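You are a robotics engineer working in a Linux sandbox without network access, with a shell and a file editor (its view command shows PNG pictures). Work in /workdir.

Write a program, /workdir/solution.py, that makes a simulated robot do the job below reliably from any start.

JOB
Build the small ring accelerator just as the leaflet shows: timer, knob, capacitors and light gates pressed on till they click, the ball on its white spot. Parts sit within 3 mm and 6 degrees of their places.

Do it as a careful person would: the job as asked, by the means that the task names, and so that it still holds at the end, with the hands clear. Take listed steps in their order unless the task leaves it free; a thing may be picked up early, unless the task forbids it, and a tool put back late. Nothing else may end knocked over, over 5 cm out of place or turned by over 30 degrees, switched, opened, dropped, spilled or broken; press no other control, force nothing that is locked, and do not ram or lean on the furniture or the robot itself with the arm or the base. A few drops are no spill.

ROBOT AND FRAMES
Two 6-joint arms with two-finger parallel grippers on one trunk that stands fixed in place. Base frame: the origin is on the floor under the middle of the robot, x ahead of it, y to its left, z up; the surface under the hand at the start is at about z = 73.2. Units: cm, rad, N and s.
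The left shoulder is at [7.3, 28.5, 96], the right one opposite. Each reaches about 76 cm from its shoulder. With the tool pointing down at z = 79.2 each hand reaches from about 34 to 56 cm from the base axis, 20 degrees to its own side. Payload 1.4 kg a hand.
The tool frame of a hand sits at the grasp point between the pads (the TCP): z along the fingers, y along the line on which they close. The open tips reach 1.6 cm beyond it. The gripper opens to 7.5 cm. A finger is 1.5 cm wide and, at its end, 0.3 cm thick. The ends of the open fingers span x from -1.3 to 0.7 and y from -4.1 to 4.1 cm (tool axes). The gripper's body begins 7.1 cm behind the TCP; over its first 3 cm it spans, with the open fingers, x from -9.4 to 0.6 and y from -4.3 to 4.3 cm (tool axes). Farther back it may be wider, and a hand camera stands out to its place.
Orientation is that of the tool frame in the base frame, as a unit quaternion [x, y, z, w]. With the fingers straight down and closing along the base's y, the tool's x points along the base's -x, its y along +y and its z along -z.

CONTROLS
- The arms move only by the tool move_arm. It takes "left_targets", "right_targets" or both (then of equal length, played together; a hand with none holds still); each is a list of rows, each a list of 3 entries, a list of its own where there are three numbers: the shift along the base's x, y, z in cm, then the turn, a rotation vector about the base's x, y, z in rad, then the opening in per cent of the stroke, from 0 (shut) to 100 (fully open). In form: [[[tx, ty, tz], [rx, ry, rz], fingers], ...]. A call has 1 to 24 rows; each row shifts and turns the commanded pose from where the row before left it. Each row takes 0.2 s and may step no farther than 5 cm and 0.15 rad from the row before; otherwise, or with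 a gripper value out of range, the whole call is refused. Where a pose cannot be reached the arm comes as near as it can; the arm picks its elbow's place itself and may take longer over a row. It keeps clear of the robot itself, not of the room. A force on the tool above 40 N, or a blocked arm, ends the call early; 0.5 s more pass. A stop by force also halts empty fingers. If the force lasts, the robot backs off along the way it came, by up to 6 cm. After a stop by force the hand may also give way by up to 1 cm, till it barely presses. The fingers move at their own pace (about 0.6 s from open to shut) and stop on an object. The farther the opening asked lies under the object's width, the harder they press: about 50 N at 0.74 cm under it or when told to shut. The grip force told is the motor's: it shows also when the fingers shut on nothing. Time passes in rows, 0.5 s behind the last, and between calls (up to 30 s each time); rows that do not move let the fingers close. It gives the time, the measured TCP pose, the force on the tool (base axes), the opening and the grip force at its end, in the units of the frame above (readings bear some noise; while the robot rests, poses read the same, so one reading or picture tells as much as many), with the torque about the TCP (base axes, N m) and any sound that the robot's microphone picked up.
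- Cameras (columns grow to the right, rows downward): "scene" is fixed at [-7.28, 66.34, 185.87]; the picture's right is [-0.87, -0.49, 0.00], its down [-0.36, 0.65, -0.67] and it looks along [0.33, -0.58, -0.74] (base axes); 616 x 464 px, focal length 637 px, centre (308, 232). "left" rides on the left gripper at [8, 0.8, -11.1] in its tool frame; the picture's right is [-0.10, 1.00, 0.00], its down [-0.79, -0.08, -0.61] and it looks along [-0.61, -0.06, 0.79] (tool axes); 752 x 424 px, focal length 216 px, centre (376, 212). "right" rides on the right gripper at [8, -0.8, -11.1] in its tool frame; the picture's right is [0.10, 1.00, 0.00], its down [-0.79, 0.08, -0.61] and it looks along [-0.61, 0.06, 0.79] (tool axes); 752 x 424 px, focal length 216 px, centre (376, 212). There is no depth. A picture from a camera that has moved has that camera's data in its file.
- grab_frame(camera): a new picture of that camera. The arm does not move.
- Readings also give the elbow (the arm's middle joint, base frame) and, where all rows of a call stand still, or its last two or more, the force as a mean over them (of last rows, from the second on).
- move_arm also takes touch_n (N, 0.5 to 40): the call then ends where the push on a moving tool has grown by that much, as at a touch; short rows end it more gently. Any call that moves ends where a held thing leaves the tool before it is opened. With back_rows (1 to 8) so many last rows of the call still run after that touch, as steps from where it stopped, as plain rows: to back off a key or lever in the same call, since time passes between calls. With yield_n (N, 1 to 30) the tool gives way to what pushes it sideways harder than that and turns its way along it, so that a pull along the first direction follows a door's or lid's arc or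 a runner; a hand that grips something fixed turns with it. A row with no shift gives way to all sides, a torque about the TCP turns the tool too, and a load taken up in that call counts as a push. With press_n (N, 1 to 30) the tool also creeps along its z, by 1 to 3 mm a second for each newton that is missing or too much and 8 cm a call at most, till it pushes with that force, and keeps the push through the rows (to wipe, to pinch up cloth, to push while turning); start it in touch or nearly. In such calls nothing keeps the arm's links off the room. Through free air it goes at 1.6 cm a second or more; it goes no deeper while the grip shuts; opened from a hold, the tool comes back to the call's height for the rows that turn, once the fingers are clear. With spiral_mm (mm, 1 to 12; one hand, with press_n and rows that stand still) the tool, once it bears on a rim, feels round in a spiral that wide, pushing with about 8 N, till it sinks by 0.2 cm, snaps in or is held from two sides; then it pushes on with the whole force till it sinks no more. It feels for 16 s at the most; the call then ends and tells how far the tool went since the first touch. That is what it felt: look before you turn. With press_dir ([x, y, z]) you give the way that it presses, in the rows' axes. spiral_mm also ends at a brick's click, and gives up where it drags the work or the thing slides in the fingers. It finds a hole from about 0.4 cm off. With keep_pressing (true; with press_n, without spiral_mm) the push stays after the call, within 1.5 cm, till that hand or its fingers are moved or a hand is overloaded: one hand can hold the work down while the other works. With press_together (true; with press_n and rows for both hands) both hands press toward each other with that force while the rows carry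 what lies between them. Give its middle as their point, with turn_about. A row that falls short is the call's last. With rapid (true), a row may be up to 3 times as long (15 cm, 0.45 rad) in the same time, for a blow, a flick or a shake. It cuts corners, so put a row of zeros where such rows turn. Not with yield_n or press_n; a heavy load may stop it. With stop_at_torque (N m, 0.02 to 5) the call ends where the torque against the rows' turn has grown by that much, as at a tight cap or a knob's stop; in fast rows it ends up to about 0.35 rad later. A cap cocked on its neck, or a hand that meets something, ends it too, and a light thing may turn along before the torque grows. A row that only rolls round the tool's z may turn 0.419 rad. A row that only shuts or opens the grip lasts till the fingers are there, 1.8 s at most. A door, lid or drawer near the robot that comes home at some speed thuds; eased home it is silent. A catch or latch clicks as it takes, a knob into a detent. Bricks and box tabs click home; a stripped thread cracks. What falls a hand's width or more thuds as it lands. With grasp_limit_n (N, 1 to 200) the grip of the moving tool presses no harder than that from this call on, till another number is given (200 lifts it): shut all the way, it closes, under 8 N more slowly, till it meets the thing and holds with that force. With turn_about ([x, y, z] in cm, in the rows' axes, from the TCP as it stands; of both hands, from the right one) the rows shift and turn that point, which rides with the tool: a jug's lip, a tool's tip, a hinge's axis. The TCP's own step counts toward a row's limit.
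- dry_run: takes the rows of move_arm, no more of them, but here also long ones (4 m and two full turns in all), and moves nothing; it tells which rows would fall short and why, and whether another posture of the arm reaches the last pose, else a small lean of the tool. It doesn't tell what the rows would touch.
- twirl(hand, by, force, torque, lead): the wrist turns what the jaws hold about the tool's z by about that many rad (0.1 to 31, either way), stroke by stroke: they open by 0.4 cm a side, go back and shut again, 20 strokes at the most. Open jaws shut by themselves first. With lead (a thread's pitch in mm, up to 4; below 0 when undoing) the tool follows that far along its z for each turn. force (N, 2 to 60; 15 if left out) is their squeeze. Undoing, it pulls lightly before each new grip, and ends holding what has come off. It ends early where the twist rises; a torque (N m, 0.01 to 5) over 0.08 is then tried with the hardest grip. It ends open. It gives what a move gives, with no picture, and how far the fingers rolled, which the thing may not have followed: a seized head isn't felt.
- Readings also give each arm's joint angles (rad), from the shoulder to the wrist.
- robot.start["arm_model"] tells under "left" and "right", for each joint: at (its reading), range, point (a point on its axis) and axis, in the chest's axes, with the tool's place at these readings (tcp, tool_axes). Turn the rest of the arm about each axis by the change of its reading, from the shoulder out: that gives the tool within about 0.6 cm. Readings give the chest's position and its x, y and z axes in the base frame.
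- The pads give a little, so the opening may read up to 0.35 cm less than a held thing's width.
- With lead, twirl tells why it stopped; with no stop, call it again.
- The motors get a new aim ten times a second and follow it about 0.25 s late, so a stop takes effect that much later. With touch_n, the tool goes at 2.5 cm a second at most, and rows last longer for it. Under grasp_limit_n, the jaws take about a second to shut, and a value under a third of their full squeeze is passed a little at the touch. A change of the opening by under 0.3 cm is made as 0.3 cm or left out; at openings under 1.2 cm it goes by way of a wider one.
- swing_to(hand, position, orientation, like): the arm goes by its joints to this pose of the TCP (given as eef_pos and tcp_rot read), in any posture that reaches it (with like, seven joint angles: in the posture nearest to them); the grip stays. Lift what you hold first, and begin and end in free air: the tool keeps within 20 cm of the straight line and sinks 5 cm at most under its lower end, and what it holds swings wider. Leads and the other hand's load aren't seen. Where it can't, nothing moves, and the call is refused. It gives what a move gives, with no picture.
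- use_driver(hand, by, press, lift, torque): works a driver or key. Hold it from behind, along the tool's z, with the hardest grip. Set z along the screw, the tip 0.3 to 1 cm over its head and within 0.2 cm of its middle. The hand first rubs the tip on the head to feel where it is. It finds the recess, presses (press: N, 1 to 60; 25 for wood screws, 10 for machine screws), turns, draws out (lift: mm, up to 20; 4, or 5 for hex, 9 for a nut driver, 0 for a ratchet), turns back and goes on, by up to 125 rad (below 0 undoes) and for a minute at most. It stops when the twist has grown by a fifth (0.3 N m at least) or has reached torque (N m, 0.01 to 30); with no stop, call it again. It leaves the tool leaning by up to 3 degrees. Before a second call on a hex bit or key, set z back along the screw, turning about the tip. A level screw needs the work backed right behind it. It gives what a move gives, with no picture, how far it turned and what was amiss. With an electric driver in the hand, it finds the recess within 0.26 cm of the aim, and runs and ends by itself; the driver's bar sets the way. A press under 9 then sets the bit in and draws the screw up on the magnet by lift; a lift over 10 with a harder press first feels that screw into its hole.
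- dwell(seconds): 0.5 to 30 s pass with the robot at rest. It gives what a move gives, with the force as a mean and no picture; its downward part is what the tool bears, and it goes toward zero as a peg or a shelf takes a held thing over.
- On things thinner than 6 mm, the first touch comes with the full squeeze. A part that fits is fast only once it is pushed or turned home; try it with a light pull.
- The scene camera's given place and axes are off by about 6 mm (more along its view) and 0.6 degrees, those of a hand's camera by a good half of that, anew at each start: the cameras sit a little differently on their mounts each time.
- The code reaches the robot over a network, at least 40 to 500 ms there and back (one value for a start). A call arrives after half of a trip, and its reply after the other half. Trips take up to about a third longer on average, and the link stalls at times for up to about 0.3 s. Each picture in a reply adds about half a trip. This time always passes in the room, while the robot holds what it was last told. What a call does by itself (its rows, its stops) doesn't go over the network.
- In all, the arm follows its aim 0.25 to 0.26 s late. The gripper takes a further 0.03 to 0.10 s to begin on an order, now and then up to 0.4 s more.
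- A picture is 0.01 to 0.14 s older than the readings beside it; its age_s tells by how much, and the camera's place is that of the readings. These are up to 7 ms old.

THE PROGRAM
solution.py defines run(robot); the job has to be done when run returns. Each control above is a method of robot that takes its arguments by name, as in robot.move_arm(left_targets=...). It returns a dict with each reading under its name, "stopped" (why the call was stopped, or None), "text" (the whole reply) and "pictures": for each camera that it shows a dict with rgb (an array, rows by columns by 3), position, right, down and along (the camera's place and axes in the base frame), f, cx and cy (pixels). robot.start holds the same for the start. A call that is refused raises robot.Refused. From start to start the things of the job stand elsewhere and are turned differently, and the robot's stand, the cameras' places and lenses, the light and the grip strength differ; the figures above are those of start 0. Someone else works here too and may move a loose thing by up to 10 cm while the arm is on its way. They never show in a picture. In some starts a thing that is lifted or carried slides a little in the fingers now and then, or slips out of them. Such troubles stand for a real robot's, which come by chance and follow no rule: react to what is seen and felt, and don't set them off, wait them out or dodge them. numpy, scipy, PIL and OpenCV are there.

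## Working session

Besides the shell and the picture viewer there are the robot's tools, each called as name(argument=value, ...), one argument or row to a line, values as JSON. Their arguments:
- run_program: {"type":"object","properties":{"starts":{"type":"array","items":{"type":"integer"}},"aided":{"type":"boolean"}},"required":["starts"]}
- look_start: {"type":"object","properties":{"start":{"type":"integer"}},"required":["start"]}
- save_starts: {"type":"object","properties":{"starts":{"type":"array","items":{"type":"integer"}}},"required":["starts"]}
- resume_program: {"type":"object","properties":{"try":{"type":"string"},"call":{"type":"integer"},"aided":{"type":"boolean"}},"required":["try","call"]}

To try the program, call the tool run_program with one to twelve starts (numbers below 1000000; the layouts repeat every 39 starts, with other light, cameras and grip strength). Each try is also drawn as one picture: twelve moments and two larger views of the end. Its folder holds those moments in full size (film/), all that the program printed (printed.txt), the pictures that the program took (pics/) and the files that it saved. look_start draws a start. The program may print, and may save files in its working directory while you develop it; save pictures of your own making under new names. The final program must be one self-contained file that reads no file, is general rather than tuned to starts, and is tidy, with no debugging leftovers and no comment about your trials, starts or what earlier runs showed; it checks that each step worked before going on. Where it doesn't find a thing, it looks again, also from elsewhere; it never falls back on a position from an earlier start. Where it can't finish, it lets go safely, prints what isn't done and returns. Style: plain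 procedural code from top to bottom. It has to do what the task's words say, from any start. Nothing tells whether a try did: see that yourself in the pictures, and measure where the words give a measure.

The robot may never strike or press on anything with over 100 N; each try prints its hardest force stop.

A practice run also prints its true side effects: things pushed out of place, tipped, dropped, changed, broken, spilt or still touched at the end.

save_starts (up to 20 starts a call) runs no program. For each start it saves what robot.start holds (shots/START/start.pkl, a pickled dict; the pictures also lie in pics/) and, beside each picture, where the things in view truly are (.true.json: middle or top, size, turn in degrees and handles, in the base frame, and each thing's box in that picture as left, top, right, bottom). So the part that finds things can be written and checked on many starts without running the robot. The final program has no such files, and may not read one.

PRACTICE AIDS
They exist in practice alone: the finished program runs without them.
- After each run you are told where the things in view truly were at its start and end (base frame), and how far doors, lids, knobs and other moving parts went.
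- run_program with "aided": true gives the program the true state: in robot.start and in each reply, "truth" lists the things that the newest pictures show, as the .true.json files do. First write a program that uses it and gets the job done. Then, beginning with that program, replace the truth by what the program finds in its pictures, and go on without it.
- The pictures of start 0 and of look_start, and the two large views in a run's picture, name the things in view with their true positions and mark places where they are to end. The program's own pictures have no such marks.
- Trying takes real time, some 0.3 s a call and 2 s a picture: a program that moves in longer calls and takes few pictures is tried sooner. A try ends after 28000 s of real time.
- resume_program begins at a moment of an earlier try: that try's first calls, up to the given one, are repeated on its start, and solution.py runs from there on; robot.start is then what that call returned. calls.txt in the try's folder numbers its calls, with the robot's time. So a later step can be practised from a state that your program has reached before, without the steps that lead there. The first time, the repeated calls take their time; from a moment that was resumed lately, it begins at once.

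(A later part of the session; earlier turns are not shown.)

```bash
cd /workdir; cat src/5_move*
```

```text
# ---------------------------------------------------------------- clearance
# A relief is a height map of all that the arms must keep above.

GRAIN = 0.2
RELIEF_CORNER, RELIEF_SIZE = np.array([-10.0, -115.0]), (550, 1050)
RELIEF_X, RELIEF_Y = np.meshgrid(*[c + GRAIN * (np.arange(n) + 0.5) for c, n in zip(RELIEF_CORNER, RELIEF_SIZE)], indexing="ij")
DOWN = turn("y", PI)
SHELF_EDGE, SHELF_HALF = 16.5, 45.5
ROBOT_BODY = np.select([np.hypot(RELIEF_X - 6, abs(RELIEF_Y) - 30) < 7.5, (RELIEF_X < SHELF_EDGE) & (abs(RELIEF_Y) < SHELF_HALF)],
                       [101, 86.4]).astype(np.float32)


def fixed_relief():
    """The table, the robot's own body, and the leaflet and spools or, till they are found, the room where they may be."""
    x, y = RELIEF_X, RELIEF_Y
    if world.mat is None:
        heights = np.where(x > 52, np.minimum(80 + 2.1 * (x - 52), 103), 80)
    else:
        heights = np.where(on_mat(x, y), MAT_TOP, MAT_TOP - MAT_THICKNESS)
        for spool in world.spools:
            heights = np.where(np.hypot(x - spool[0, 3], y - spool[1, 3]) < 10.3, MAT_TOP + 8, heights)
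        back, along, _ = np.moveaxis(carry(inverse(world.leaflet), np.dstack([x, y, 0 * x])), -1, 0)
        heights = np.where((back > -0.2) & (abs(along) < 21.8), np.minimum(MAT_TOP + 1.5 + 2.3 * back, 103), heights)
    return np.maximum(heights, ROBOT_BODY).astype(np.float32)


def top_of(planes, x, y):
    """The height of a convex solid, given by its planes, over points of the table."""
    a, b, c, d = planes.T
    level = (0.03 - d - x[..., None] * a - y[..., None] * b) / np.where(abs(c) < 1e-6, 1e-6, c)
    top, bottom = np.where(c > -1e-6, level, 1e9).min(-1), np.where(c > -1e-6, -1e9, level).max(-1)
    return np.where(top >= bottom, top - 0.03, 0)


def heights_of(shape, T, x, y):
    back = inverse(T)
    return np.max([top_of(planes @ back, x, y) for planes in shape.planes], 0)


def raise_relief(heights, shape, T):
    back = inverse(T)
    for solid, planes in zip(shape.solids, shape.planes):
        cells = (carry(T, solid)[:, :2] - RELIEF_CORNER) / GRAIN
        area = tuple(slice(max(int(a), 0), max(int(b) + 1, 0)) for a, b in zip(cells.min(0), cells.max(0)))
        heights[area] = np.maximum(heights[area], top_of(planes @ back, RELIEF_X[area], RELIEF_Y[area]))


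def relief(without=None):
    """The relief with the board and all parts that lie about, but for one."""
    heights = world.fixed.copy()
    if world.board_known:
        raise_relief(heights, world.built, board_pose())
    for part in world.parts:
        if part is not without and part.pose is not None:
            raise_relief(heights, part.kind.shape, part.pose)
    return heights


def widened(heights, margin):
    cells = round(margin / GRAIN)
    return grown(heights, cells) if cells < 5 else cv2.dilate(heights, np.ones((2 * cells - 1,) * 2))


def headroom(heights, points):
    """How far the lowest of each set of points stays above the relief."""
    i, j = (((points[..., k] - RELIEF_CORNER[k]) / GRAIN).clip(0, RELIEF_SIZE[k] - 1).astype(np.int32) for k in (0, 1))
    ground = np.take(heights.reshape(*heights.shape[:-2], -1), i * RELIEF_SIZE[1] + j, -1, mode="clip")
    return (points[..., 2] - ground).min(-1)


def ring_of(corners, spacing):
    """Points along a closed polygon."""
    corners = np.array(corners, float)
    return np.concatenate([np.linspace(a, b, int(norm(b - a) / spacing) + 1, endpoint=False)
                           for a, b in zip(corners, np.roll(corners, -1, 0))])


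def finger_cloud():
    rings = []
    for z in (FINGER_TIP, 1.2, 0.8, 0.3, -0.3, -1.1, -2, -3, -4, -4.9, -6.2):
        far, thickness = (np.interp(-z, -FINGER_SECTIONS[:, 0], FINGER_SECTIONS[:, k]) for k in (1, 2))
        rings.append(ring_of([(0.6, 0, z), (0.6, thickness, z), (far, min(thickness, 0.3 + thickness / 2), z), (far, 0, z)],
                             0.45 + 0.2 * (FINGER_TIP - z)))
    return np.concatenate(rings)


FINGER_CLOUD = finger_cloud()
CUBE = np.array([v for v in itertools.product((-1, 0, 1), repeat=3) if any(v)], float)
PALM_CLOUD = np.concatenate([ring_of(rectangle(-9.5, 0.7, -4.5, 4.5, z), 2) for z in (-6.6, -10.4)] + [cylinder(shift(-4.4, 0, -16), 3.8, 3)])


def hand_cloud(arm, opening):
    """Points on the fingers, the palm, the camera and its stalk, in the tool's frame."""
    finger = FINGER_CLOUD + [0, opening / 2, 0]
    camera = carry(arm.mount, 1.3 * CUBE - [0, 0, 0.5])
    return np.concatenate([finger, finger * [1, -1, 1], PALM_CLOUD, camera, np.linspace(camera.mean(0), (0, 0, -13), 5)])


def arm_cloud(arm, q):
    """Points round the wrist and the forearm."""
    elbow, pitch, yaw, _ = (frame[..., :3, 3] for frame in true_frames(arm, q))
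    bowl = 5 * unit(CUBE[CUBE[:, 2] <= 0])
    return np.concatenate([middle[..., None, :] + bowl for middle in (yaw, pitch, 0.6 * pitch + 0.4 * elbow)], -2)


def travel_room(arm, q, heights):
    """The headroom of the hand, its load and the wrist at these joint readings."""
    cloud = hand_cloud(arm, arm.opening)[::2]
    if arm.load is not None:
        cloud = np.r_[cloud, carry(arm.in_hand, arm.load.kind.shape.points[::4])]
    return np.minimum(headroom(heights, carry(tool_at(arm, q), cloud)), headroom(heights, arm_cloud(arm, q)))


# ---------------------------------------------------------------- moving

def read_arms(reply):
    world.reply = reply
    world.clicked |= any(line.startswith("heard") and ("snap" in line or "click" in line) for line in reply["text"].splitlines())
    for arm in world.arms:
        arm.q = np.delete(reply[arm.name + "_joint angles"], 2)
        arm.opening = max(reply[arm.name + "_opening"], 0.0)
        arm.force = np.array(reply[arm.name + "_ft_force"])


def tool_now(arm):
    return tool_at(arm, arm.q)


def stated_tool(arm, q):
    return arm.base @ link_frames(arm, q)[3]


def send(arm, steps, **options):
    """Plays steps of shift and turn; tells whether something stopped them."""
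    for first in range(0, len(steps), 24):
        rows = [[step[:3].tolist(), step[3:].tolist(), 100 * arm.grip / STROKE] for step in steps[first:first + 24]]
        read_arms(world.robot.move_arm(**{arm.name + "_targets": rows}, **options))
        for step in steps[first:first + 24]:
            arm.aim = moved(arm.aim, step)
        if world.reply["stopped"] or "out of reach" in world.reply["text"]:
            arm.aim = stated_tool(arm, arm.q)
            return True
    return False


def lag(arm):
    """How far the command lies ahead of the tool. The joints are soft, so this grows with any push."""
    return stride(stated_tool(arm, arm.q), arm.aim)


def ease(arm, free_lag):
    """Takes back what the command has gained since the tool last moved freely."""
    back = free_lag - lag(arm)
    n = int(max(norm(back[:3]) / 0.8, norm(back[3:]) / 0.05)) + 1
    send(arm, [back / n] * n)


def steps_through(arm, path, length=4.5):
    """The steps along a path of joint readings, each short enough for one row."""
    steps = []
    for a, b in zip(path, path[1:]):
        for n in itertools.count(1):
            poses = stated_tool(arm, np.linspace(a, b, n + 1))
            leg = np.array([stride(A, B) for A, B in zip(poses, poses[1:])])
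            if norm(leg[:, :3]).max() < length and norm(leg[:, 3:]).max() < 0.145:
                break
        steps += list(leg)
    return steps


def line_to(arm, q, T):
    """The joint readings along the straight line from q to a pose."""
    start = tool_at(arm, q)
    way = stride(start, T)
    n = int(norm(way[:3]) / 4.2) + 1
    return [q, *nearest_joints(arm, np.array([moved(start, way * k / n) for k in range(1, n + 1)]))]


def glide(arm, T, **options):
    """A straight move; tells whether something stopped it."""
    return send(arm, steps_through(arm, line_to(arm, arm.q, T)), **options)


def settle(arm, T, size, tolerance, tries, height_weight=0.3):
    """Corrects the command till friction no longer keeps a thing of this size from its pose, but does not force it there."""
    first = lag(arm)
    for _ in range(tries):
        way = stride(tool_now(arm), T)
        if norm(way * [1, 1, height_weight, size, size, size]) < tolerance:
            return
        note("   settle", stride(tool_now(arm), T) * [10, 10, 10, 57, 57, 57])
        glide(arm, T)
        if norm((lag(arm) - first)[:3]) > 1.6:
            note("   settle in contact", (lag(arm) - first)[:3])
            ease(arm, first)
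            return


def lower(arm, T, floor, step, steer_above=-9.0):
    """Lowers the tool along the vertical through T to a height above it; tells whether something held it first."""
    first = arm.free_lag = lag(arm)
    for _ in range(30):
        now = tool_now(arm)
        height = now[2, 3] - T[2, 3]
        if height < floor + 0.15:
            return False
        note("   lower", stride(now, T) * [10, 10, 10, 57, 57, 57], "lag", (lag(arm) - first)[:3] * 10, arm.force)
        if height > steer_above:
            drop = min(max(step, 0.6 * (height - floor) * (floor >= 0)), height - floor)
            stopped = glide(arm, shift(z=height - drop) @ T, **({"touch_n": 10} if drop > 1.5 else {}))
        else:
            drop = 2 * step
            stopped = glide(arm, shift(z=-drop) @ now)
        if stopped:
            raise Trouble("the way down is stopped: " + str(world.reply["stopped"]))
        if now[2, 3] - tool_now(arm)[2, 3] > 0.8 * drop:
            arm.free_lag = lag(arm)
        if arm.free_lag[2] - lag(arm)[2] > 0.85 or first[2] - lag(arm)[2] > 2:
            break
    return True


def rise(arm, height):
    """Goes straight up, in short steps at first; tells whether something held the tool back."""
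    T, first = tool_now(arm), lag(arm)
    for z in [z for z in (0.5, 1.2) if z < height - 0.3] + [height]:
        glide(arm, shift(z=z) @ T)
        note("   rise", stride(tool_now(arm), T) * [10, 10, 10, 57, 57, 57], "lag", (lag(arm) - first)[:3] * 10, arm.force)
        if lag(arm)[2] - first[2] > 1.1:
            ease(arm, first)
            return True
    return False


def withdraw(arm, least=0.0):
    """Goes straight up till the fingers have room to open fully."""
    hands = np.concatenate([hand_cloud(arm, opening) for opening in np.linspace(arm.opening, STROKE, 3)])
    height = np.clip(0.9 - headroom(widened(relief(), 0.4), carry(tool_now(arm), hands)), least, 7)
    if height > 0.3 and rise(arm, height):
        set_grip(arm, arm.opening + 1.5)
        rise(arm, height)


def circle(arm, step, radius):
    """Leads the command along a spiral that closes in on where a step ends, rocking it about the vertical."""
    radii, angles = np.linspace(radius, 0.15, 22), np.linspace(0, 5 * PI, 22) + 20 * radius
    spiral = radii[:, None] * np.c_[np.cos(angles), np.sin(angles), np.zeros((22, 3)), 0.06 * np.sin(1.7 * angles)]
    send(arm, np.diff([np.zeros(6), *(step + spiral), step], axis=0))


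def set_grip(arm, opening, **options):
    arm.grip = float(np.clip(opening, 0, STROKE))
    send(arm, [np.zeros(6)], **options)


TUCKED = np.array([0.0, 1.55, 1.25, PI / 2, 0.0])
RISES = (0, 1.5, 3, 4.5, 6, 8, 12, 18, 25)


def ways_up(arm, T, heights):
    """The heights above a pose at which the arm is in free air, with its joint readings there."""
    q = nearest_joints(arm, shift(z=RISES) @ T)
    free = (travel_room(arm, q, heights) > 0.9) & (slack(q) > min(slack(q[0]), 0) - 0.1)
    return [(rise, joints) for rise, joints, usable in zip(RISES, q, free) if usable] or [(0, q[0])]


def route(arm, goal):
    """The lowest free way to a pose: straight up, over by the joints, and straight down."""
    start, bare = tool_now(arm), relief()
    for heights in (np.maximum(widened(bare, 1.4), MAT_TOP + 4), widened(bare, 0.4)):
        pairs = sorted(itertools.product(ways_up(arm, start, heights), ways_up(arm, goal, heights)), key=lambda p: p[0][0] + p[1][0])
        for tucked, ((first, a), (last, b)) in itertools.product((False, True), pairs):
            over = [a, np.r_[a[0], TUCKED], np.r_[b[0], TUCKED], b] if tucked else [a, b]
            samples = np.concatenate([np.linspace(p, r, 3 + int(25 * abs(r - p).max()))[1:-1] for p, r in zip(over, over[1:])])
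            high_ends = [q for q in (a, b) if tool_at(arm, q)[2, 3] > MAT_TOP + 9]
            if travel_room(arm, samples, heights).min() > min([0.8] + [travel_room(arm, q, heights) - 0.2 for q in high_ends]):
                up = line_to(arm, arm.q, shift(z=first) @ start) if first else []
                return [leg for leg in (up, over, line_to(arm, b, goal) if last else []) if leg]
    raise Trouble("no free way leads there")


def travel(arm, goal):
    """Takes the tool to a pose through free air, after parking the other arm."""
    if slack(joints_for(arm, goal)) < 0:
        raise Trouble("a pose lies out of reach")
    for other in world.arms:
        if other is not arm and not other.parked:
            park(other)
    drive(arm, goal)


def drive(arm, goal):
    arm.parked = False
    steps = []
    for leg in route(arm, goal):
        steps += steps_through(arm, leg) + [np.zeros(6)]
    if send(arm, steps) or norm(stride(tool_now(arm), goal)[:3]) > 2.5:
        raise Trouble("the arm has not arrived: " + str(world.reply["stopped"]))


def park(arm):
    drive(arm, tool_at(arm, np.r_[-0.9, TUCKED]))
    arm.parked = True


# ---------------------------------------------------------------- looking

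def wait(seconds):
    read_arms(world.robot.dwell(seconds=seconds))


def snap(arm):
    """A view from the hand's camera, taken when the arm has come to rest."""
    if arm.q[2] < LEAST_ELBOW + 0.08:
        wait(1)
    for _ in range(3):
        picture = world.robot.grab_frame(camera=arm.name)["pictures"][arm.name]
        view = make_view(arm, picture)
        if norm(stride(stated_tool(arm, arm.q) @ arm.stated_mount, camera_of(picture)) * [1, 1, 1, 20, 20, 20]) < 0.5:
            break
        note("  still moving")
        wait(1)
    return view


def viewpoints(arm, target, distance, direction=(0, 0, -1)):
    """Free tool poses that show the target beside the gripper, each with how poorly it does so."""
    yaw, pitch, aside, away = (grid.ravel() for grid in np.meshgrid(
        np.arange(-180, 180, 15) * DEG, np.arange(10, 125, 12) * DEG, (-0.45, 0, 0.45), distance * np.array([1, 1.25, 1.6, 2])))
    mount = calibration(arm)[1]
    tools = turn("z", yaw) @ turn("y", -pitch) @ DOWN
    rays = unit(np.einsum("nij,nj->ni", (tools @ mount)[:, :3, :3], np.c_[aside, np.full(len(yaw), -0.35), np.ones(len(yaw))]))
    tools[:, :3, 3] = target - away[:, None] * rays - (tools @ mount)[:, :3, 3]
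    q = joints_for(arm, tools)
    k = np.flatnonzero((slack(q) > 0.12) & (rays[:, 2] < -0.35))
    if len(k):
        clear = in_sight(target - away[k, None] * rays[k], target) | (world.mat is None)
        k = k[clear & (travel_room(arm, q[k], widened(relief(), 1.4)) > 2)]
    costs = away[k] / distance + 2.5 * (1 - rays[k] @ unit(np.array(direction, float))) + 0.3 * abs(aside[k])
    return tools[k], q[k], costs


def look_at(target, distance, direction=(0, 0, -1), arms=None):
    """A view of the target by whichever hand gives the best one."""
    choices = []
    for arm in arms or world.arms:
        tools, q, costs = viewpoints(arm, target, distance, direction)
        costs = costs + 0.04 * norm(q - arm.q) + 0.25 * abs(q[:, 5])
        choices += [(costs[k], arm, tools[k]) for k in np.argsort(costs)[:1]]
    if not choices:
        raise Trouble("no camera can be brought there")
    _, arm, T = min(choices, key=lambda choice: choice[0])
    travel(arm, T)
    return snap(arm)


def find_board():
    """Looks over the table from above till the board is found."""
    for x, y in itertools.product((36, 42, 30), (-18, -34, -2, 14)):
        with suppress(Trouble):
            if search_board(look_at(np.array([x, y, BOARD_TOP]), 34, (0.2, 0, -1), [world.arms[y < 0]])):
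                world.board_known, world.board_lost = True, False
                return
    raise Trouble("the board is not to be found")


def calibrate(arm, count):
    """Shows the board to one hand camera in postures that differ as much as they can."""
    tools, q, costs = viewpoints(arm, board_pose()[:3, 3], 24)
    good = costs < costs.min() + 0.75
    tools, q, views = tools[good], q[good], []
    used = [q[costs[good].argmin()]]
    for _ in range(count - 1):
        used.append(q[norm((q[:, None] - np.array(used)) * [2, 2, 2, 1, 1, 0.7]).min(1).argmax()])
    for goal in [tool_at(arm, joints) for joints in used[:1] + sorted(used[1:], key=lambda joints: joints[5])]:
        with suppress(Trouble):
            travel(arm, goal)
            view = snap(arm)
            if (views and track_board(view)) or search_board(view):
                views.append(view)
    if len(views) < 4:
        raise Trouble(f"the {arm.name} arm cannot be calibrated")
    return views


def set_up(robot):
    world.__dict__.clear()
    world.robot, world.parts, world.built, world.arms = robot, [], BARE_BOARD, []
    world.mat, world.upset = None, set()
    world.board_known = world.board_lost = world.clicked = False
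    world.fixed = fixed_relief()
    world.state = np.zeros(48)
    world.doubt = np.diag(np.r_[ERROR_SPREAD, ERROR_SPREAD, 1, 1, 1, 1, 1, DEG] ** 2)
    for k, (name, side) in enumerate((("left", -1), ("right", 1))):
        world.arms.append(Record(name=name, side=side, slot=np.arange(21) + 21 * k, base=shift(6, -30 * side, 96),
                                 grip=STROKE, load=None, balance=np.zeros(3, np.float32), parked=False))
    read_arms(robot.start)
    for arm in world.arms:
        picture = robot.start["pictures"][arm.name]
        arm.aim = stated_tool(arm, arm.q)
        arm.mount = arm.stated_mount = inverse(stated_tool(arm, arm.q)) @ camera_of(picture)
        find_camera_mount(arm, make_view(arm, picture))
```

```bash
cd /workdir; cat src/7_act* src/8_run*
```

```text
# ---------------------------------------------------------------- keeping track of the parts

BY_SIZE = [BLUE_COIL, ORANGE_COIL, TIMER, CAPACITOR, CURVE, CLIP, DISC, GATE, KNOB, BALL]


def gather(views):
    for view, part in itertools.product(views, lost_parts()):
        if part.kind is BALL and BALL.name in world.upset and not loose(ORANGE_COIL):
            search_track(view, part)
    for kind in BY_SIZE:
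        collect(views, kind)
    for part, view in itertools.product(world.parts, views):
        if part.kind is CAPACITOR and part.pose is not None and part.top_known < 1:
            note_print(view, part)


def seek(kinds, spots):
    """Looks at one spot after another, each from its direction, while parts of these kinds are lost."""
    for x, y, direction in spots:
        if not any(part.kind in kinds for part in lost_parts()):
            return
        with suppress(Trouble):
            gather([look_at(np.array([x, y, MAT_TOP + 1]), 22, direction)])


def seek_nearby():
    """Looks for parts that have just been lost, round where they were last."""
    for part in lost_parts():
        if part.last is not None:
            seek([part.kind], [(*part.last[:2], direction) for direction in ((0, 0, -1), (0, 0.6, -1), (0, -0.6, -1))])
            part.last = None


def seek_everywhere(kinds):
    front, back, right, left = world.mat
    ys = sorted(np.linspace(right + 10, left - 6, 6), key=lambda y: -y if kinds[0] in (CURVE, CLIP) else y)
    seek(kinds, [(x, y, direction) for direction in ((0.2, 0, -1), (0.3, 0.6, -1), (0.3, -0.6, -1))
                 for side in (ys[:3], ys[3:]) for x in (back + 3, front + 7, (front + back) / 2) for y in side])


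def survey():
    """Finds the board, calibrates both arms on it, and finds the mat, the fixtures and the parts."""
    find_board()
    views = []
    for arm in world.arms[::-1]:
        views += calibrate(arm, 7)
    x, y, _ = world.state[BOARD.slot]
    for arm in world.arms:
        for ahead, aside in ((-7, 26), (13, 26), (13, 44), (-7, 44)):
            with suppress(Trouble):
                views.insert(0, look_at(np.array([x + ahead, y - arm.side * aside, MAT_TOP]), 26, arms=[arm]))
                track_board(views[0])
    for view in views:
        view.pose = camera_at(view.arm, view.q)
    world.mat = find_mat(views)
    world.leaflet, world.spools = find_fixtures(views)
    world.fixed = fixed_relief()
    world.parts = [Record(kind=kind, pose=None, last=None, place=None, blame=0, stops=0, failures=0)
                   for kind in BY_SIZE for _ in kind.places or [None]]
    gather(views)
    for kinds in ([CURVE, CLIP], [kind for kind in STEPS if kind not in (CURVE, CLIP)]):
        seek_everywhere(kinds)


def laid_down(kind, T):
    """The resting pose nearest to T."""
    rest = max(kind.rests, key=lambda rest: rest[2, :3] @ T[2, :3])
    R, (x, y, _) = T @ inverse(rest), middle_of(kind, T)
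    return shift(x, y, ground_height(x, y)) @ turn("z", np.arctan2(R[1, 0] - R[0, 1], R[0, 0] + R[1, 1])) @ rest


def lose(part, T):
    part.last, part.pose = middle_of(part.kind, T), None


def recheck(view, part, thorough):
    """Fits a loose part afresh near where it was; if thorough, in whichever way it may lie there."""
    kind, back = part.kind, inverse(view.pose)
    middle = middle_of(kind, back @ part.pose)
    evidence, screens = setting(view, part, back @ part.pose)
    T, reach = laid_down(kind, part.pose), int(view.focal / middle[2]) + 1
    starts = [slid(view, kind, T, likeness(view, kind, back @ T, evidence, reach)[1]), part.pose]
    fit = max((fit_resting(view, kind, start, evidence, screens) for start in starts[:1 + thorough]), key=lambda f: f.merit)
    if thorough:
        other = search_part(view, kind, evidence, project(view, middle), reach, screens, fit.match < 0.62 or kind.name in world.upset)
        if other and other.merit > fit.merit + 0.02:
            return other
    return fit


def update(part, fit):
    """Takes over a new fit, keeping what is known of a capacitor's top."""
    along = part.pose[:3, 2] @ fit.pose[:3, 2]
    part.pose, part.doubt = fit.pose, fit.doubt
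    if part.kind is CAPACITOR and along < -0.8:
        swap_ends(part)
    elif along < 0.8:
        part.top_known = 0.0
    if max(rest[2, :3] @ fit.pose[2, :3] for rest in (part.kind.rests[:part.kind.usual_rests] @ part.kind.twins[:, None]).reshape(-1, 4, 4)) < 0.8:
        world.upset.add(part.kind.name)


def review(view, target):
    """Brings the target and its neighbours up to date; those that are not there count as lost."""
    if target.kind is BALL and target.pose[2, 3] > BOARD_TOP + 2 and search_track(view, target) is not None:
        return
    track_mat(view, screens_of(view, surroundings(view)))
    centre = middle_of(target.kind, target.pose)
    near = [part for part in world.parts if part.pose is not None and norm(middle_of(part.kind, part.pose) - centre) < 16]
    for part in sorted(near, key=lambda part: part is target):
        if part is target or shows(view, middle_of(part.kind, part.pose)):
            fit = recheck(view, part, part is target)
            note("  recheck", part.kind.name, part is target, fit.match, fit.score, stride(part.pose, fit.pose) * [10, 10, 10, 57, 57, 57])
            if part is target: show("hover", view, part.kind.shape, Record(pose=inverse(view.pose) @ fit.pose, score=fit.match))
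            if fit.match > (0.55 if part is target else 0.72) and fit.score > 0.42:
                update(part, fit)
            elif part is target or fit.match < 0.2:
                lose(part, part.pose)
    gather([view])


def find_top(part):
    """Looks at the ends of a capacitor till it is clear which one bears the print."""
    for side in (1, -1, 1, -1):
        if part.pose is not None and part.top_known < 0.3:
            review(look_at(middle_of(part.kind, part.pose), 17, side * part.pose[:3, 2] + [0, 0, -0.9]), part)


# ---------------------------------------------------------------- taking and setting down

def holds(arm, width):
    return abs(arm.opening - width + 0.1) < 0.55


def above(arm, T, height):
    """The pose so far above T, or as far as the arm can go."""
    poses = shift(z=height * np.array([1, 0.75, 0.5, 0.35])) @ T
    return poses[(slack(joints_for(arm, poses)) > 0.02).argmax()]


def approach(move):
    """Looks at the part from above its grasp, and makes sure that the planned move still suits."""
    arm, part, before = move.arm, move.part, move.part.pose
    withdraw(arm)
    arm.grip = min(move.width + move.play, STROKE)
    travel(arm, above(arm, part.pose @ move.grasp @ move.skew, 5))
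    review(snap(arm), part)
    if part.pose is None:
        raise Trouble("the part is not where it was")
    twin = min(part.kind.twins, key=lambda twin: norm(gap(before, part.pose @ twin)[3:]))
    part.pose, part.doubt = part.pose @ twin, restated(part.doubt, inverse(twin))
    T = part.pose @ move.grasp @ move.skew
    room = headroom(widened(relief(part), 0.2), carry(T, hand_cloud(arm, arm.grip)))
    if norm(gap(before, part.pose) * [1, 1, 1, 6, 6, 6]) > 2 or room < 0.02 or slack(joints_for(arm, T)) < -0.05:
        raise Trouble("the grasp does not suit the part as it lies")


def take(move):
    """Grips the part and notes how it sits in the hand."""
    arm, part, grasp = move.arm, move.part, move.grasp @ move.skew
    T = part.pose @ grasp
    settle(arm, shift(z=tool_now(arm)[2, 3] - T[2, 3]) @ T, 2, 0.4, 2)
    if lower(arm, T, 0, 0.8):
        ease(arm, arm.free_lag)
        if tool_now(arm)[2, 3] > T[2, 3] + 0.35:
            raise Trouble("the fingers have met something")
    settle(arm, T, 2, 0.2, 2)
    view = snap(arm)
    seen = inverse(view.pose) @ part.pose
    fit = refit(view, part, seen, part.doubt + spread(0.05, 0.3 * DEG), resting_doubt(part.kind, part.pose, 0.4), [seen])
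    show("grasp", view, part.kind.shape, fit)
    if fit.match < 0.35 and fit.score < 0.4 or fit.score < 0.2:
        raise Trouble("the part is not between the fingers")
    part.pose = view.pose @ fit.pose
    settle(arm, part.pose @ grasp, 2, 0.24, 4, 0.9)
    if part.kind is BALL and part.pose[2, 3] > BOARD_TOP + 2:
        # In the track, the tips reach the ball's middle only when they touch the walls.
        lower(arm, part.pose @ grasp, -0.7, 0.3)
        ease(arm, arm.free_lag)
    set_grip(arm, 0)
    note("  shut", arm.opening, world.reply[arm.name + "_finger_force"], gap(grasp, inverse(part.pose) @ tool_now(arm)) * [10, 10, 10, 57, 57, 57])
    if not holds(arm, move.width):
        set_grip(arm, move.width + move.play)
        raise Trouble("the fingers have not shut on the part")
    # The pads centre the part between them and turn it to lie flat on them.
    offset = gap(move.grasp, inverse(part.pose) @ tool_now(arm)) * [1, 0, 1, 0, 1, 0]
    arm.in_hand = arm.usual_hold = inverse(move.grasp @ nudge(offset))
    loose = spread((0.04, 0.06, 0.04), np.array([1.2, 1.2, 2.2]) * DEG) * (1 + 30 * (move.play > PLAY["take"]))
    arm.hold_doubt = fit.doubt + restated(loose, move.grasp @ shift(z=1))
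    arm.load, arm.width, arm.origin, part.pose = part, move.width, part.pose, None


def leave_shelf(arm):
    """Brings a part that has lain under the robot's shelf out from there."""
    x, y, _ = carry(tool_now(arm) @ arm.in_hand, arm.load.kind.shape.points).T
    depth = SHELF_EDGE + 2 - x[abs(y) < SHELF_HALF + 2].min(initial=np.inf)
    if depth > 0:
        T = shift(z=3.8) @ tool_now(arm)
        glide(arm, T)
        glide(arm, shift(x=depth) @ T)


def swung_fit(view, fit):
    """A clearly better fit of the part in the hand, swung far round between the pads, if there is one."""
    arm, kind = view.arm, view.arm.load.kind
    pads = inverse(calibration(arm)[1]) @ shift(z=0.8)
    evidence, screens = setting(view, arm.load, fit.pose, 0.5)
    poses = [pads @ shift(x, 0, z) @ turn("y", angle * DEG) @ shift(z=-0.8) @ arm.usual_hold
             for angle in range(-90, 91, 15) for x in (-0.7, 0, 0.7) for z in (-0.7, 0, 0.7)]
    for T in sorted(poses, key=lambda T: -likeness(view, kind, T, evidence, 3)[0])[:6]:
        doubt = restated(spread((0.4, 0.04, 0.4), np.array([1.5, 10, 1.5]) * DEG), inverse(T) @ pads)
        other = fit_part(view, kind, T, doubt, evidence, screens)
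        if other.match > 0.6 and other.merit > fit.merit + (0 if fit.match > 0.6 else 0.25):
            fit, other.shifted = other, True
    return fit


def study_load(view):
    """Fits the part in the hand, allowing for it having slid the way its weight pulls, now or when it was lifted."""
    arm, hold = view.arm, view.arm.usual_hold
    if not holds(arm, arm.width):
        raise Trouble("the part has left the fingers")
    mount, pads = calibration(arm)[1], shift(z=1)
    downs = np.c_[[-arm.origin[2, :3], -(tool_now(arm) @ hold)[2, :3]], np.zeros((2, 3))]
    tight = arm.hold_doubt + 0.1 ** 2 * downs.T @ downs
    wide = arm.hold_doubt + 0.4 ** 2 * downs.T @ downs + restated(spread((0.1, 0.04, 0.1), np.array([1.5, 6, 1.5]) * DEG), inverse(hold) @ pads)
    starts = [inverse(mount) @ pads @ turn("y", angle * DEG) @ inverse(pads) @ hold @ nudge(slide * downs.mean(0))
              for angle in (0, -9, 9) for slide in (0, 0.3, 0.6)]
    fit = refit(view, arm.load, starts[0], tight, wide, starts)
    if fit.match < 0.5:
        fit = swung_fit(view, fit)
    show("hand", view, arm.load.kind.shape, fit)
    arm.in_hand = mount @ fit.pose
    if fit.shifted:
        note("  SLID", gap(hold, arm.in_hand) * [10, 10, 10, 57, 57, 57])
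        arm.usual_hold, arm.hold_doubt = arm.in_hand, 2 * fit.doubt


def tool_for(arm, end):
    """The tool pose that brings the part in the hand to a pose close by."""
    T = end @ inverse(arm.in_hand)
    if norm(gap(tool_now(arm), T)[3:]) > 20 * DEG:
        raise Trouble("the part has turned in the fingers")
    return T


def let_go(arm):
    """Opens the fingers as wide as there is room for, and draws them up."""
    part, T, heights = arm.load, tool_now(arm), widened(relief(), 0.2)
    plays = [play for play in (1.8, 1.3, 0.9) if headroom(heights, carry(T, hand_cloud(arm, arm.width + play))) > 0]
    set_grip(arm, arm.width + max(plays, default=PLAY["place"]))
    part.pose, arm.load = T @ arm.in_hand, None
    withdraw(arm, 4)


def set_down(arm, end):
    """Sets the part in the hand down on the table."""
    part = arm.load
    travel(arm, above(arm, end @ inverse(arm.in_hand), 2.5))
    view = snap(arm)
    track_mat(view, screens_of(view, surroundings(view)))
    study_load(view)
    T = tool_for(arm, end)
    if not lower(arm, T, 0.6, 0.8):
        settle(arm, shift(z=0.6) @ T, 5, 0.25, 3)
        lower(arm, T, -0.8, 0.3, 0.15)
    ease(arm, arm.free_lag)
    note("  set down", stride(tool_now(arm), T) * [10, 10, 10, 57, 57, 57])
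    if tool_now(arm)[2, 3] > T[2, 3] + 0.7:
        raise Trouble("something lies under the part")
    let_go(arm)
    part.pose = laid_down(part.kind, part.pose)
    part.stops += 1


def drag(part):
    """Draws a part that no grasp suits a little way along the table, under the tips of the shut fingers."""
    kind, middle = part.kind, middle_of(part.kind, part.pose)
    plan = None if kind is BALL else plan_drag(part)
    if plan is None:
        review(look_at(middle, 17), part)
        raise Trouble("no grasp suits the part")
    arm, T, way = plan
    note("MOVE drag", kind.name, arm.name, middle, way, T[:3, 2], T[:3, 0])
    withdraw(arm)
    set_grip(arm, 0)
    travel(arm, above(arm, T, 3))
    review(snap(arm), part)
    if part.pose is None or norm(middle_of(kind, part.pose) - middle) > 1.5:
        return
    T = shift(*middle_of(kind, part.pose) - middle) @ T
    settle(arm, shift(z=height_over(arm, T)) @ T, 1, 0.2, 3)
    if lower(arm, T, -1.0, 0.3, 0.2):
        send(arm, [np.r_[way, 0, 0, 0] / 12] * 12 + [np.zeros(6)])
        note("  dragged", stride(T, tool_now(arm)) * [10, 10, 10, 57, 57, 57], arm.force)
        part.pose = shift(*(tool_now(arm) - T)[:2, 3]) @ part.pose
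        ease(arm, arm.free_lag)
    withdraw(arm, 3)
    review(look_at(middle_of(kind, part.pose), 17), part)


def recover(arm):
    """After trouble, leaves the hand empty and clear of the work."""
    wait(0.5)
    part = arm.load
    for choose in (stop_for_load, lambda arm: arm.origin):
        try:
            if arm.load is not None and holds(arm, arm.width):
                set_down(arm, choose(arm))
        except Trouble as trouble:
            note("TROUBLE in recovery", trouble)
    if arm.load is not None:
        T = tool_now(arm)
        if holds(arm, arm.width):
            glide(arm, shift(z=MAT_TOP - T[2, 3]) @ T, touch_n=8)
            set_grip(arm, arm.width + PLAY["take"])
        world.upset.add(part.kind.name)
        lose(part, T @ arm.in_hand)
        arm.load = None
    if not arm.parked:
        withdraw(arm)


# ---------------------------------------------------------------- building

def board_in(view):
    """The board's pose as this view shows it."""
    screens = screens_of(view, surroundings(view, built=False))[2:]
    fit = track_board(view, screens)
    if fit is None:
        unsettle(BOARD, 0.4, 1.5 * DEG)
        fit = track_board(view, screens) or search_board(view)
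    if fit is None:
        world.board_lost = True
        raise Trouble("the board is not where it was")
    return view.pose @ fit.pose


def sight(move):
    """The tool pose that puts the part in the hand on its place, by a picture of both."""
    view = snap(move.arm)
    study_load(view)
    return tool_for(move.arm, board_in(view) @ move.place @ move.twin)


def height_over(arm, T):
    return tool_now(arm)[2, 3] - T[2, 3]


def learn_from_touch(arm, T):
    """Corrects the hold and the tool's goal by the height at which the part has met a rim.

    A picture is least sure along its line of sight, so that is where the error is put.
    """
    error = min(height_over(arm, T) - arm.load.kind.rims, key=abs)
    if not 0.07 < abs(error) < 0.45:
        return T
    sight_line = arm.in_hand[:3, 3] - calibration(arm)[1][:3, 3]
    change = shift(*sight_line * (error - 0.07 * np.sign(error)) / max(-T[2, :3] @ sight_line, 5))
    arm.in_hand, arm.usual_hold = change @ arm.in_hand, change @ arm.usual_hold
    return T @ inverse(change)


def feel_in(arm, T, floor, push):
    """Circles about the goal, ever wider, with the command so far below the tool, till the part has sunk to a height."""
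    radius, goal = 0.35, T
    for _ in range(12):
        height = height_over(arm, T)
        if world.clicked or height < floor or radius > 0.85:
            return
        step = stride(tool_now(arm), goal).clip(-0.3, 0.3)
        step[2] = arm.free_lag[2] - push - lag(arm)[2]
        circle(arm, step, radius)
        note("   circled", radius, stride(tool_now(arm), T) * [10, 10, 10, 57, 57, 57], "lag", (lag(arm) - arm.free_lag)[:3] * 10, arm.force)
        radius += 0.12
        if height - height_over(arm, T) > 0.15:
            radius, goal = 0.3, pose(tool_now(arm)[:3, 3], T[:3, :3])


def press_home(arm, T, force):
    """Pushes ever harder, keeping the tool upright, till the part clicks."""
    while not world.clicked and arm.force[2] < force and arm.free_lag[2] - lag(arm)[2] < 7 and height_over(arm, T) > -0.7:
        note("   press", stride(tool_now(arm), T) * [10, 10, 10, 57, 57, 57], "lag", (lag(arm) - arm.free_lag)[:3] * 10, arm.force)
        if send(arm, [stride(tool_now(arm), pose(tool_now(arm)[:3, 3] - [0, 0, 0.7], T[:3, :3])), np.zeros(6)]):
            break
    note("   pressed", world.clicked, stride(tool_now(arm), T) * [10, 10, 10, 57, 57, 57], arm.force)


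def draw_out(arm, T, height):
    """Lifts a part that has not gone home, shaking it loose if it jams; tells whether it has come free."""
    for radius in (0.3, 0.5, 0.5):
        if not rise(arm, max(height - height_over(arm, T), 0.3)):
            return True
        circle(arm, np.array([0, 0, 0.9, 0, 0, 0]), radius)
        ease(arm, arm.free_lag)
    return False


def insert(move):
    """Brings the part in the hand onto its place, and gives the tool's goal; the part is still held afterwards."""
    arm, kind = move.arm, move.part.kind
    size, hover, seated = 0.8 * kind.radius, kind.engage + kind.drop + 0.35, kind.drop + 0.3
    aside = shift(*move.end[:3, 0] * kind.berth)
    travel(arm, above(arm, move.end @ move.twin @ inverse(arm.in_hand), hover + 1.2))
    T = sight(move)
    settle(arm, aside @ shift(z=hover + 0.9) @ T, size, 0.25, 3)
    free = True
    for attempt, force in enumerate((26, 29, 32, 35)):
        if free and not lower(arm, aside @ T, hover + 0.2, 0.5):
            T = sight(move)
            settle(arm, aside @ shift(z=hover) @ T, size, 0.07, 6)
            if not (kind.berth and lower(arm, aside @ T, kind.engage - 0.5, 0.3)):
                lower(arm, T, -0.6, 0.3, min(kind.engage, PIN_HEIGHT) - 0.4)
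        note("  held at", stride(tool_now(arm), T) * [10, 10, 10, 57, 57, 57], world.clicked)
        if not world.clicked and seated < height_over(arm, T) < hover + 0.1:
            T = learn_from_touch(arm, T)
            # A capacitor needs a push from its socket's rim on, so a light touch does not find the socket.
            if kind is not CAPACITOR:
                feel_in(arm, T, seated, 0.35)
            elif attempt:
                feel_in(arm, T, 0.45, 1.3)
            note("  felt", stride(tool_now(arm), T) * [10, 10, 10, 57, 57, 57], world.clicked, arm.force)
        if kind.clicks and height_over(arm, T) < (hover + 0.1 if kind is CAPACITOR else max(seated, kind.engage - 0.45)):
            press_home(arm, T, force)
        sunk = height_over(arm, T) < max(seated, 0.6)
        ease(arm, arm.free_lag)
        if world.clicked if kind.clicks else sunk:
            return T
        T = sight(move)
        note("  stuck", stride(tool_now(arm), T) * [10, 10, 10, 57, 57, 57])
        free = draw_out(arm, T, hover + 0.7)
    if free:
        raise Trouble("the part does not go onto its place")


def cage_ball(arm, T):
    """Lets the ball drop into the track and come to rest between the barely opened fingers."""
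    settle(arm, shift(z=height_over(arm, T)) @ T, 0.5, 0.07, 6)
    set_grip(arm, arm.width + 0.25)
    wait(1)
    note("  caged", arm.opening, stride(tool_now(arm), T) * [10, 10, 10, 57, 57, 57])


def assign(part, place):
    """Counts a part as built in on a place or, without one, as loose."""
    part.pose, part.place = None, place
    world.built = joined([(BARE_BOARD, shift())] + [(other.kind.shape, other.place) for other in world.parts if other.place is not None])


def check_seat(view, part):
    """A part that the view does not show on its place is loose again, where it lies."""
    T = inverse(view.pose) @ board_in(view) @ part.place
    fit = refit(view, part, T, spread(0.05, 0.7 * DEG), spread(0.5, 8 * DEG), [T, T @ shift(z=0.6)])
    show("seat", view, part.kind.shape, fit)
    note("  seat", fit.match, fit.score, gap(T, fit.pose) * [10, 10, 10, 57, 57, 57])
    if fit.match < 0.4 or norm(gap(T, fit.pose) * [1, 1, 1, 3, 3, 1]) > 0.35:
        assign(part, None)
        part.pose, part.doubt = view.pose @ fit.pose, fit.doubt
        raise Trouble("the part does not sit on its place")


def check_ball(view, ball):
    """The ball is loose again unless it shows on its spot, in this view or else in one from the side."""
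    spot = ball.place
    assign(ball, None)
    lose(ball, board_pose() @ spot)
    for side in (0, 1, -1):
        found = search_track(look_at(ball.last, 17, 0.6 * side * board_pose()[:3, 1] - [0, 0, 1]) if side else view, ball)
        if found is not None and norm((found - spot)[:2, 3]) < 0.17:
            return assign(ball, spot)
        if found is not None and side:
            break
    world.upset.add(BALL.name)
    raise Trouble("the ball does not lie on its spot")


def build_in(move):
    """Puts the part in the hand on its place. A click vouches for it; all others are looked at."""
    world.clicked = False
    try:
        T = insert(move)
        if move.part.kind is BALL:
            cage_ball(move.arm, T)
    except Trouble:
        if not (move.part.kind.clicks and world.clicked):
            raise
    let_go(move.arm)
    assign(move.part, move.place)
    if move.part.kind is BALL:
        check_ball(snap(move.arm), move.part)
    elif not (move.part.kind.clicks and world.clicked):
        check_seat(snap(move.arm), move.part)


def perform(move):
    part = move.part
    note("MOVE", part.kind.name, move.arm.name, middle_of(part.kind, part.pose), move.width, move.play, "to", move.end[:3, 3], move.place is not None, move.cost, (part.pose @ move.grasp)[:3, 2])
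    part.blame = part.blame + blame_for(move)
    approach(move)
    take(move)
    leave_shelf(move.arm)
    if move.place is None:
        set_down(move.arm, move.end @ move.twin)
    else:
        build_in(move)
    part.blame = 0


def advance(part):
    """One move toward building a part in."""
    part.failures += 1
    if part.kind is CAPACITOR:
        find_top(part)
    if part.pose is None:
        return
    move = plan_move(part, free_places(part.kind))
    if move is None:
        other = in_the_way(part)
        move = other and plan_move(other, [])
    if move is None or move.play > PLAY["take"] and part.failures % 4 == 3:
        drag(part)
    else:
        perform(move)
    part.failures -= 1


def loose(kind):
    return [part for part in world.parts if part.kind is kind and part.place is None]


def build(kind):
    """Builds in all parts of a kind, taking each up afresh after trouble."""
    for _ in range(10 + 8 * len(kind.places)):
        if not loose(kind):
            return
        try:
            if world.board_lost:
                find_board()
            seek_nearby()
            found = [part for part in loose(kind) if part.pose is not None]
            if found:
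                advance(min(found, key=lambda part: (part.failures, -part.stops, norm(part.pose[:2, 3] - board_pose()[:2, 3]))))
            else:
                seek_everywhere([kind])
                world.upset.update(part.kind.name for part in lost_parts() if part.kind is kind)
        except Trouble as trouble:
            note("TROUBLE", trouble)
            for arm in world.arms:
                recover(arm)
        if checkpoint(kind): return


# ---------------------------------------------------------------- the job

def prepare():
    """Surveys the table, and starts over if that fails."""
    for _ in range(2):
        try:
            return survey()
        except Trouble as trouble:
            note("TROUBLE", trouble)
            for arm in world.arms:
                recover(arm)
    survey()


def finish():
    """Leaves both hands empty and clear of the work."""
    for step, arm in itertools.product((recover, park), world.arms):
        try:
            step(arm)
        except (Trouble, world.robot.Refused) as trouble:
            print(f"The {arm.name} hand may not be clear: {trouble}.")


def run(robot):
    set_up(robot)
    try:
        prepare()
        save_world()
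        for kind in STEPS:
            build(kind)
            if loose(kind):
                break
    except (Trouble, robot.Refused) as trouble:
        print(f"Stopped: {trouble}.")
    finish()
    missing = [part.kind.name for part in world.parts if part.kind.places and part.place is None]
    if missing or not world.parts:
        print("Not built in:", ", ".join(missing) or "all parts")
    else:
        print("The accelerator is built.")
```

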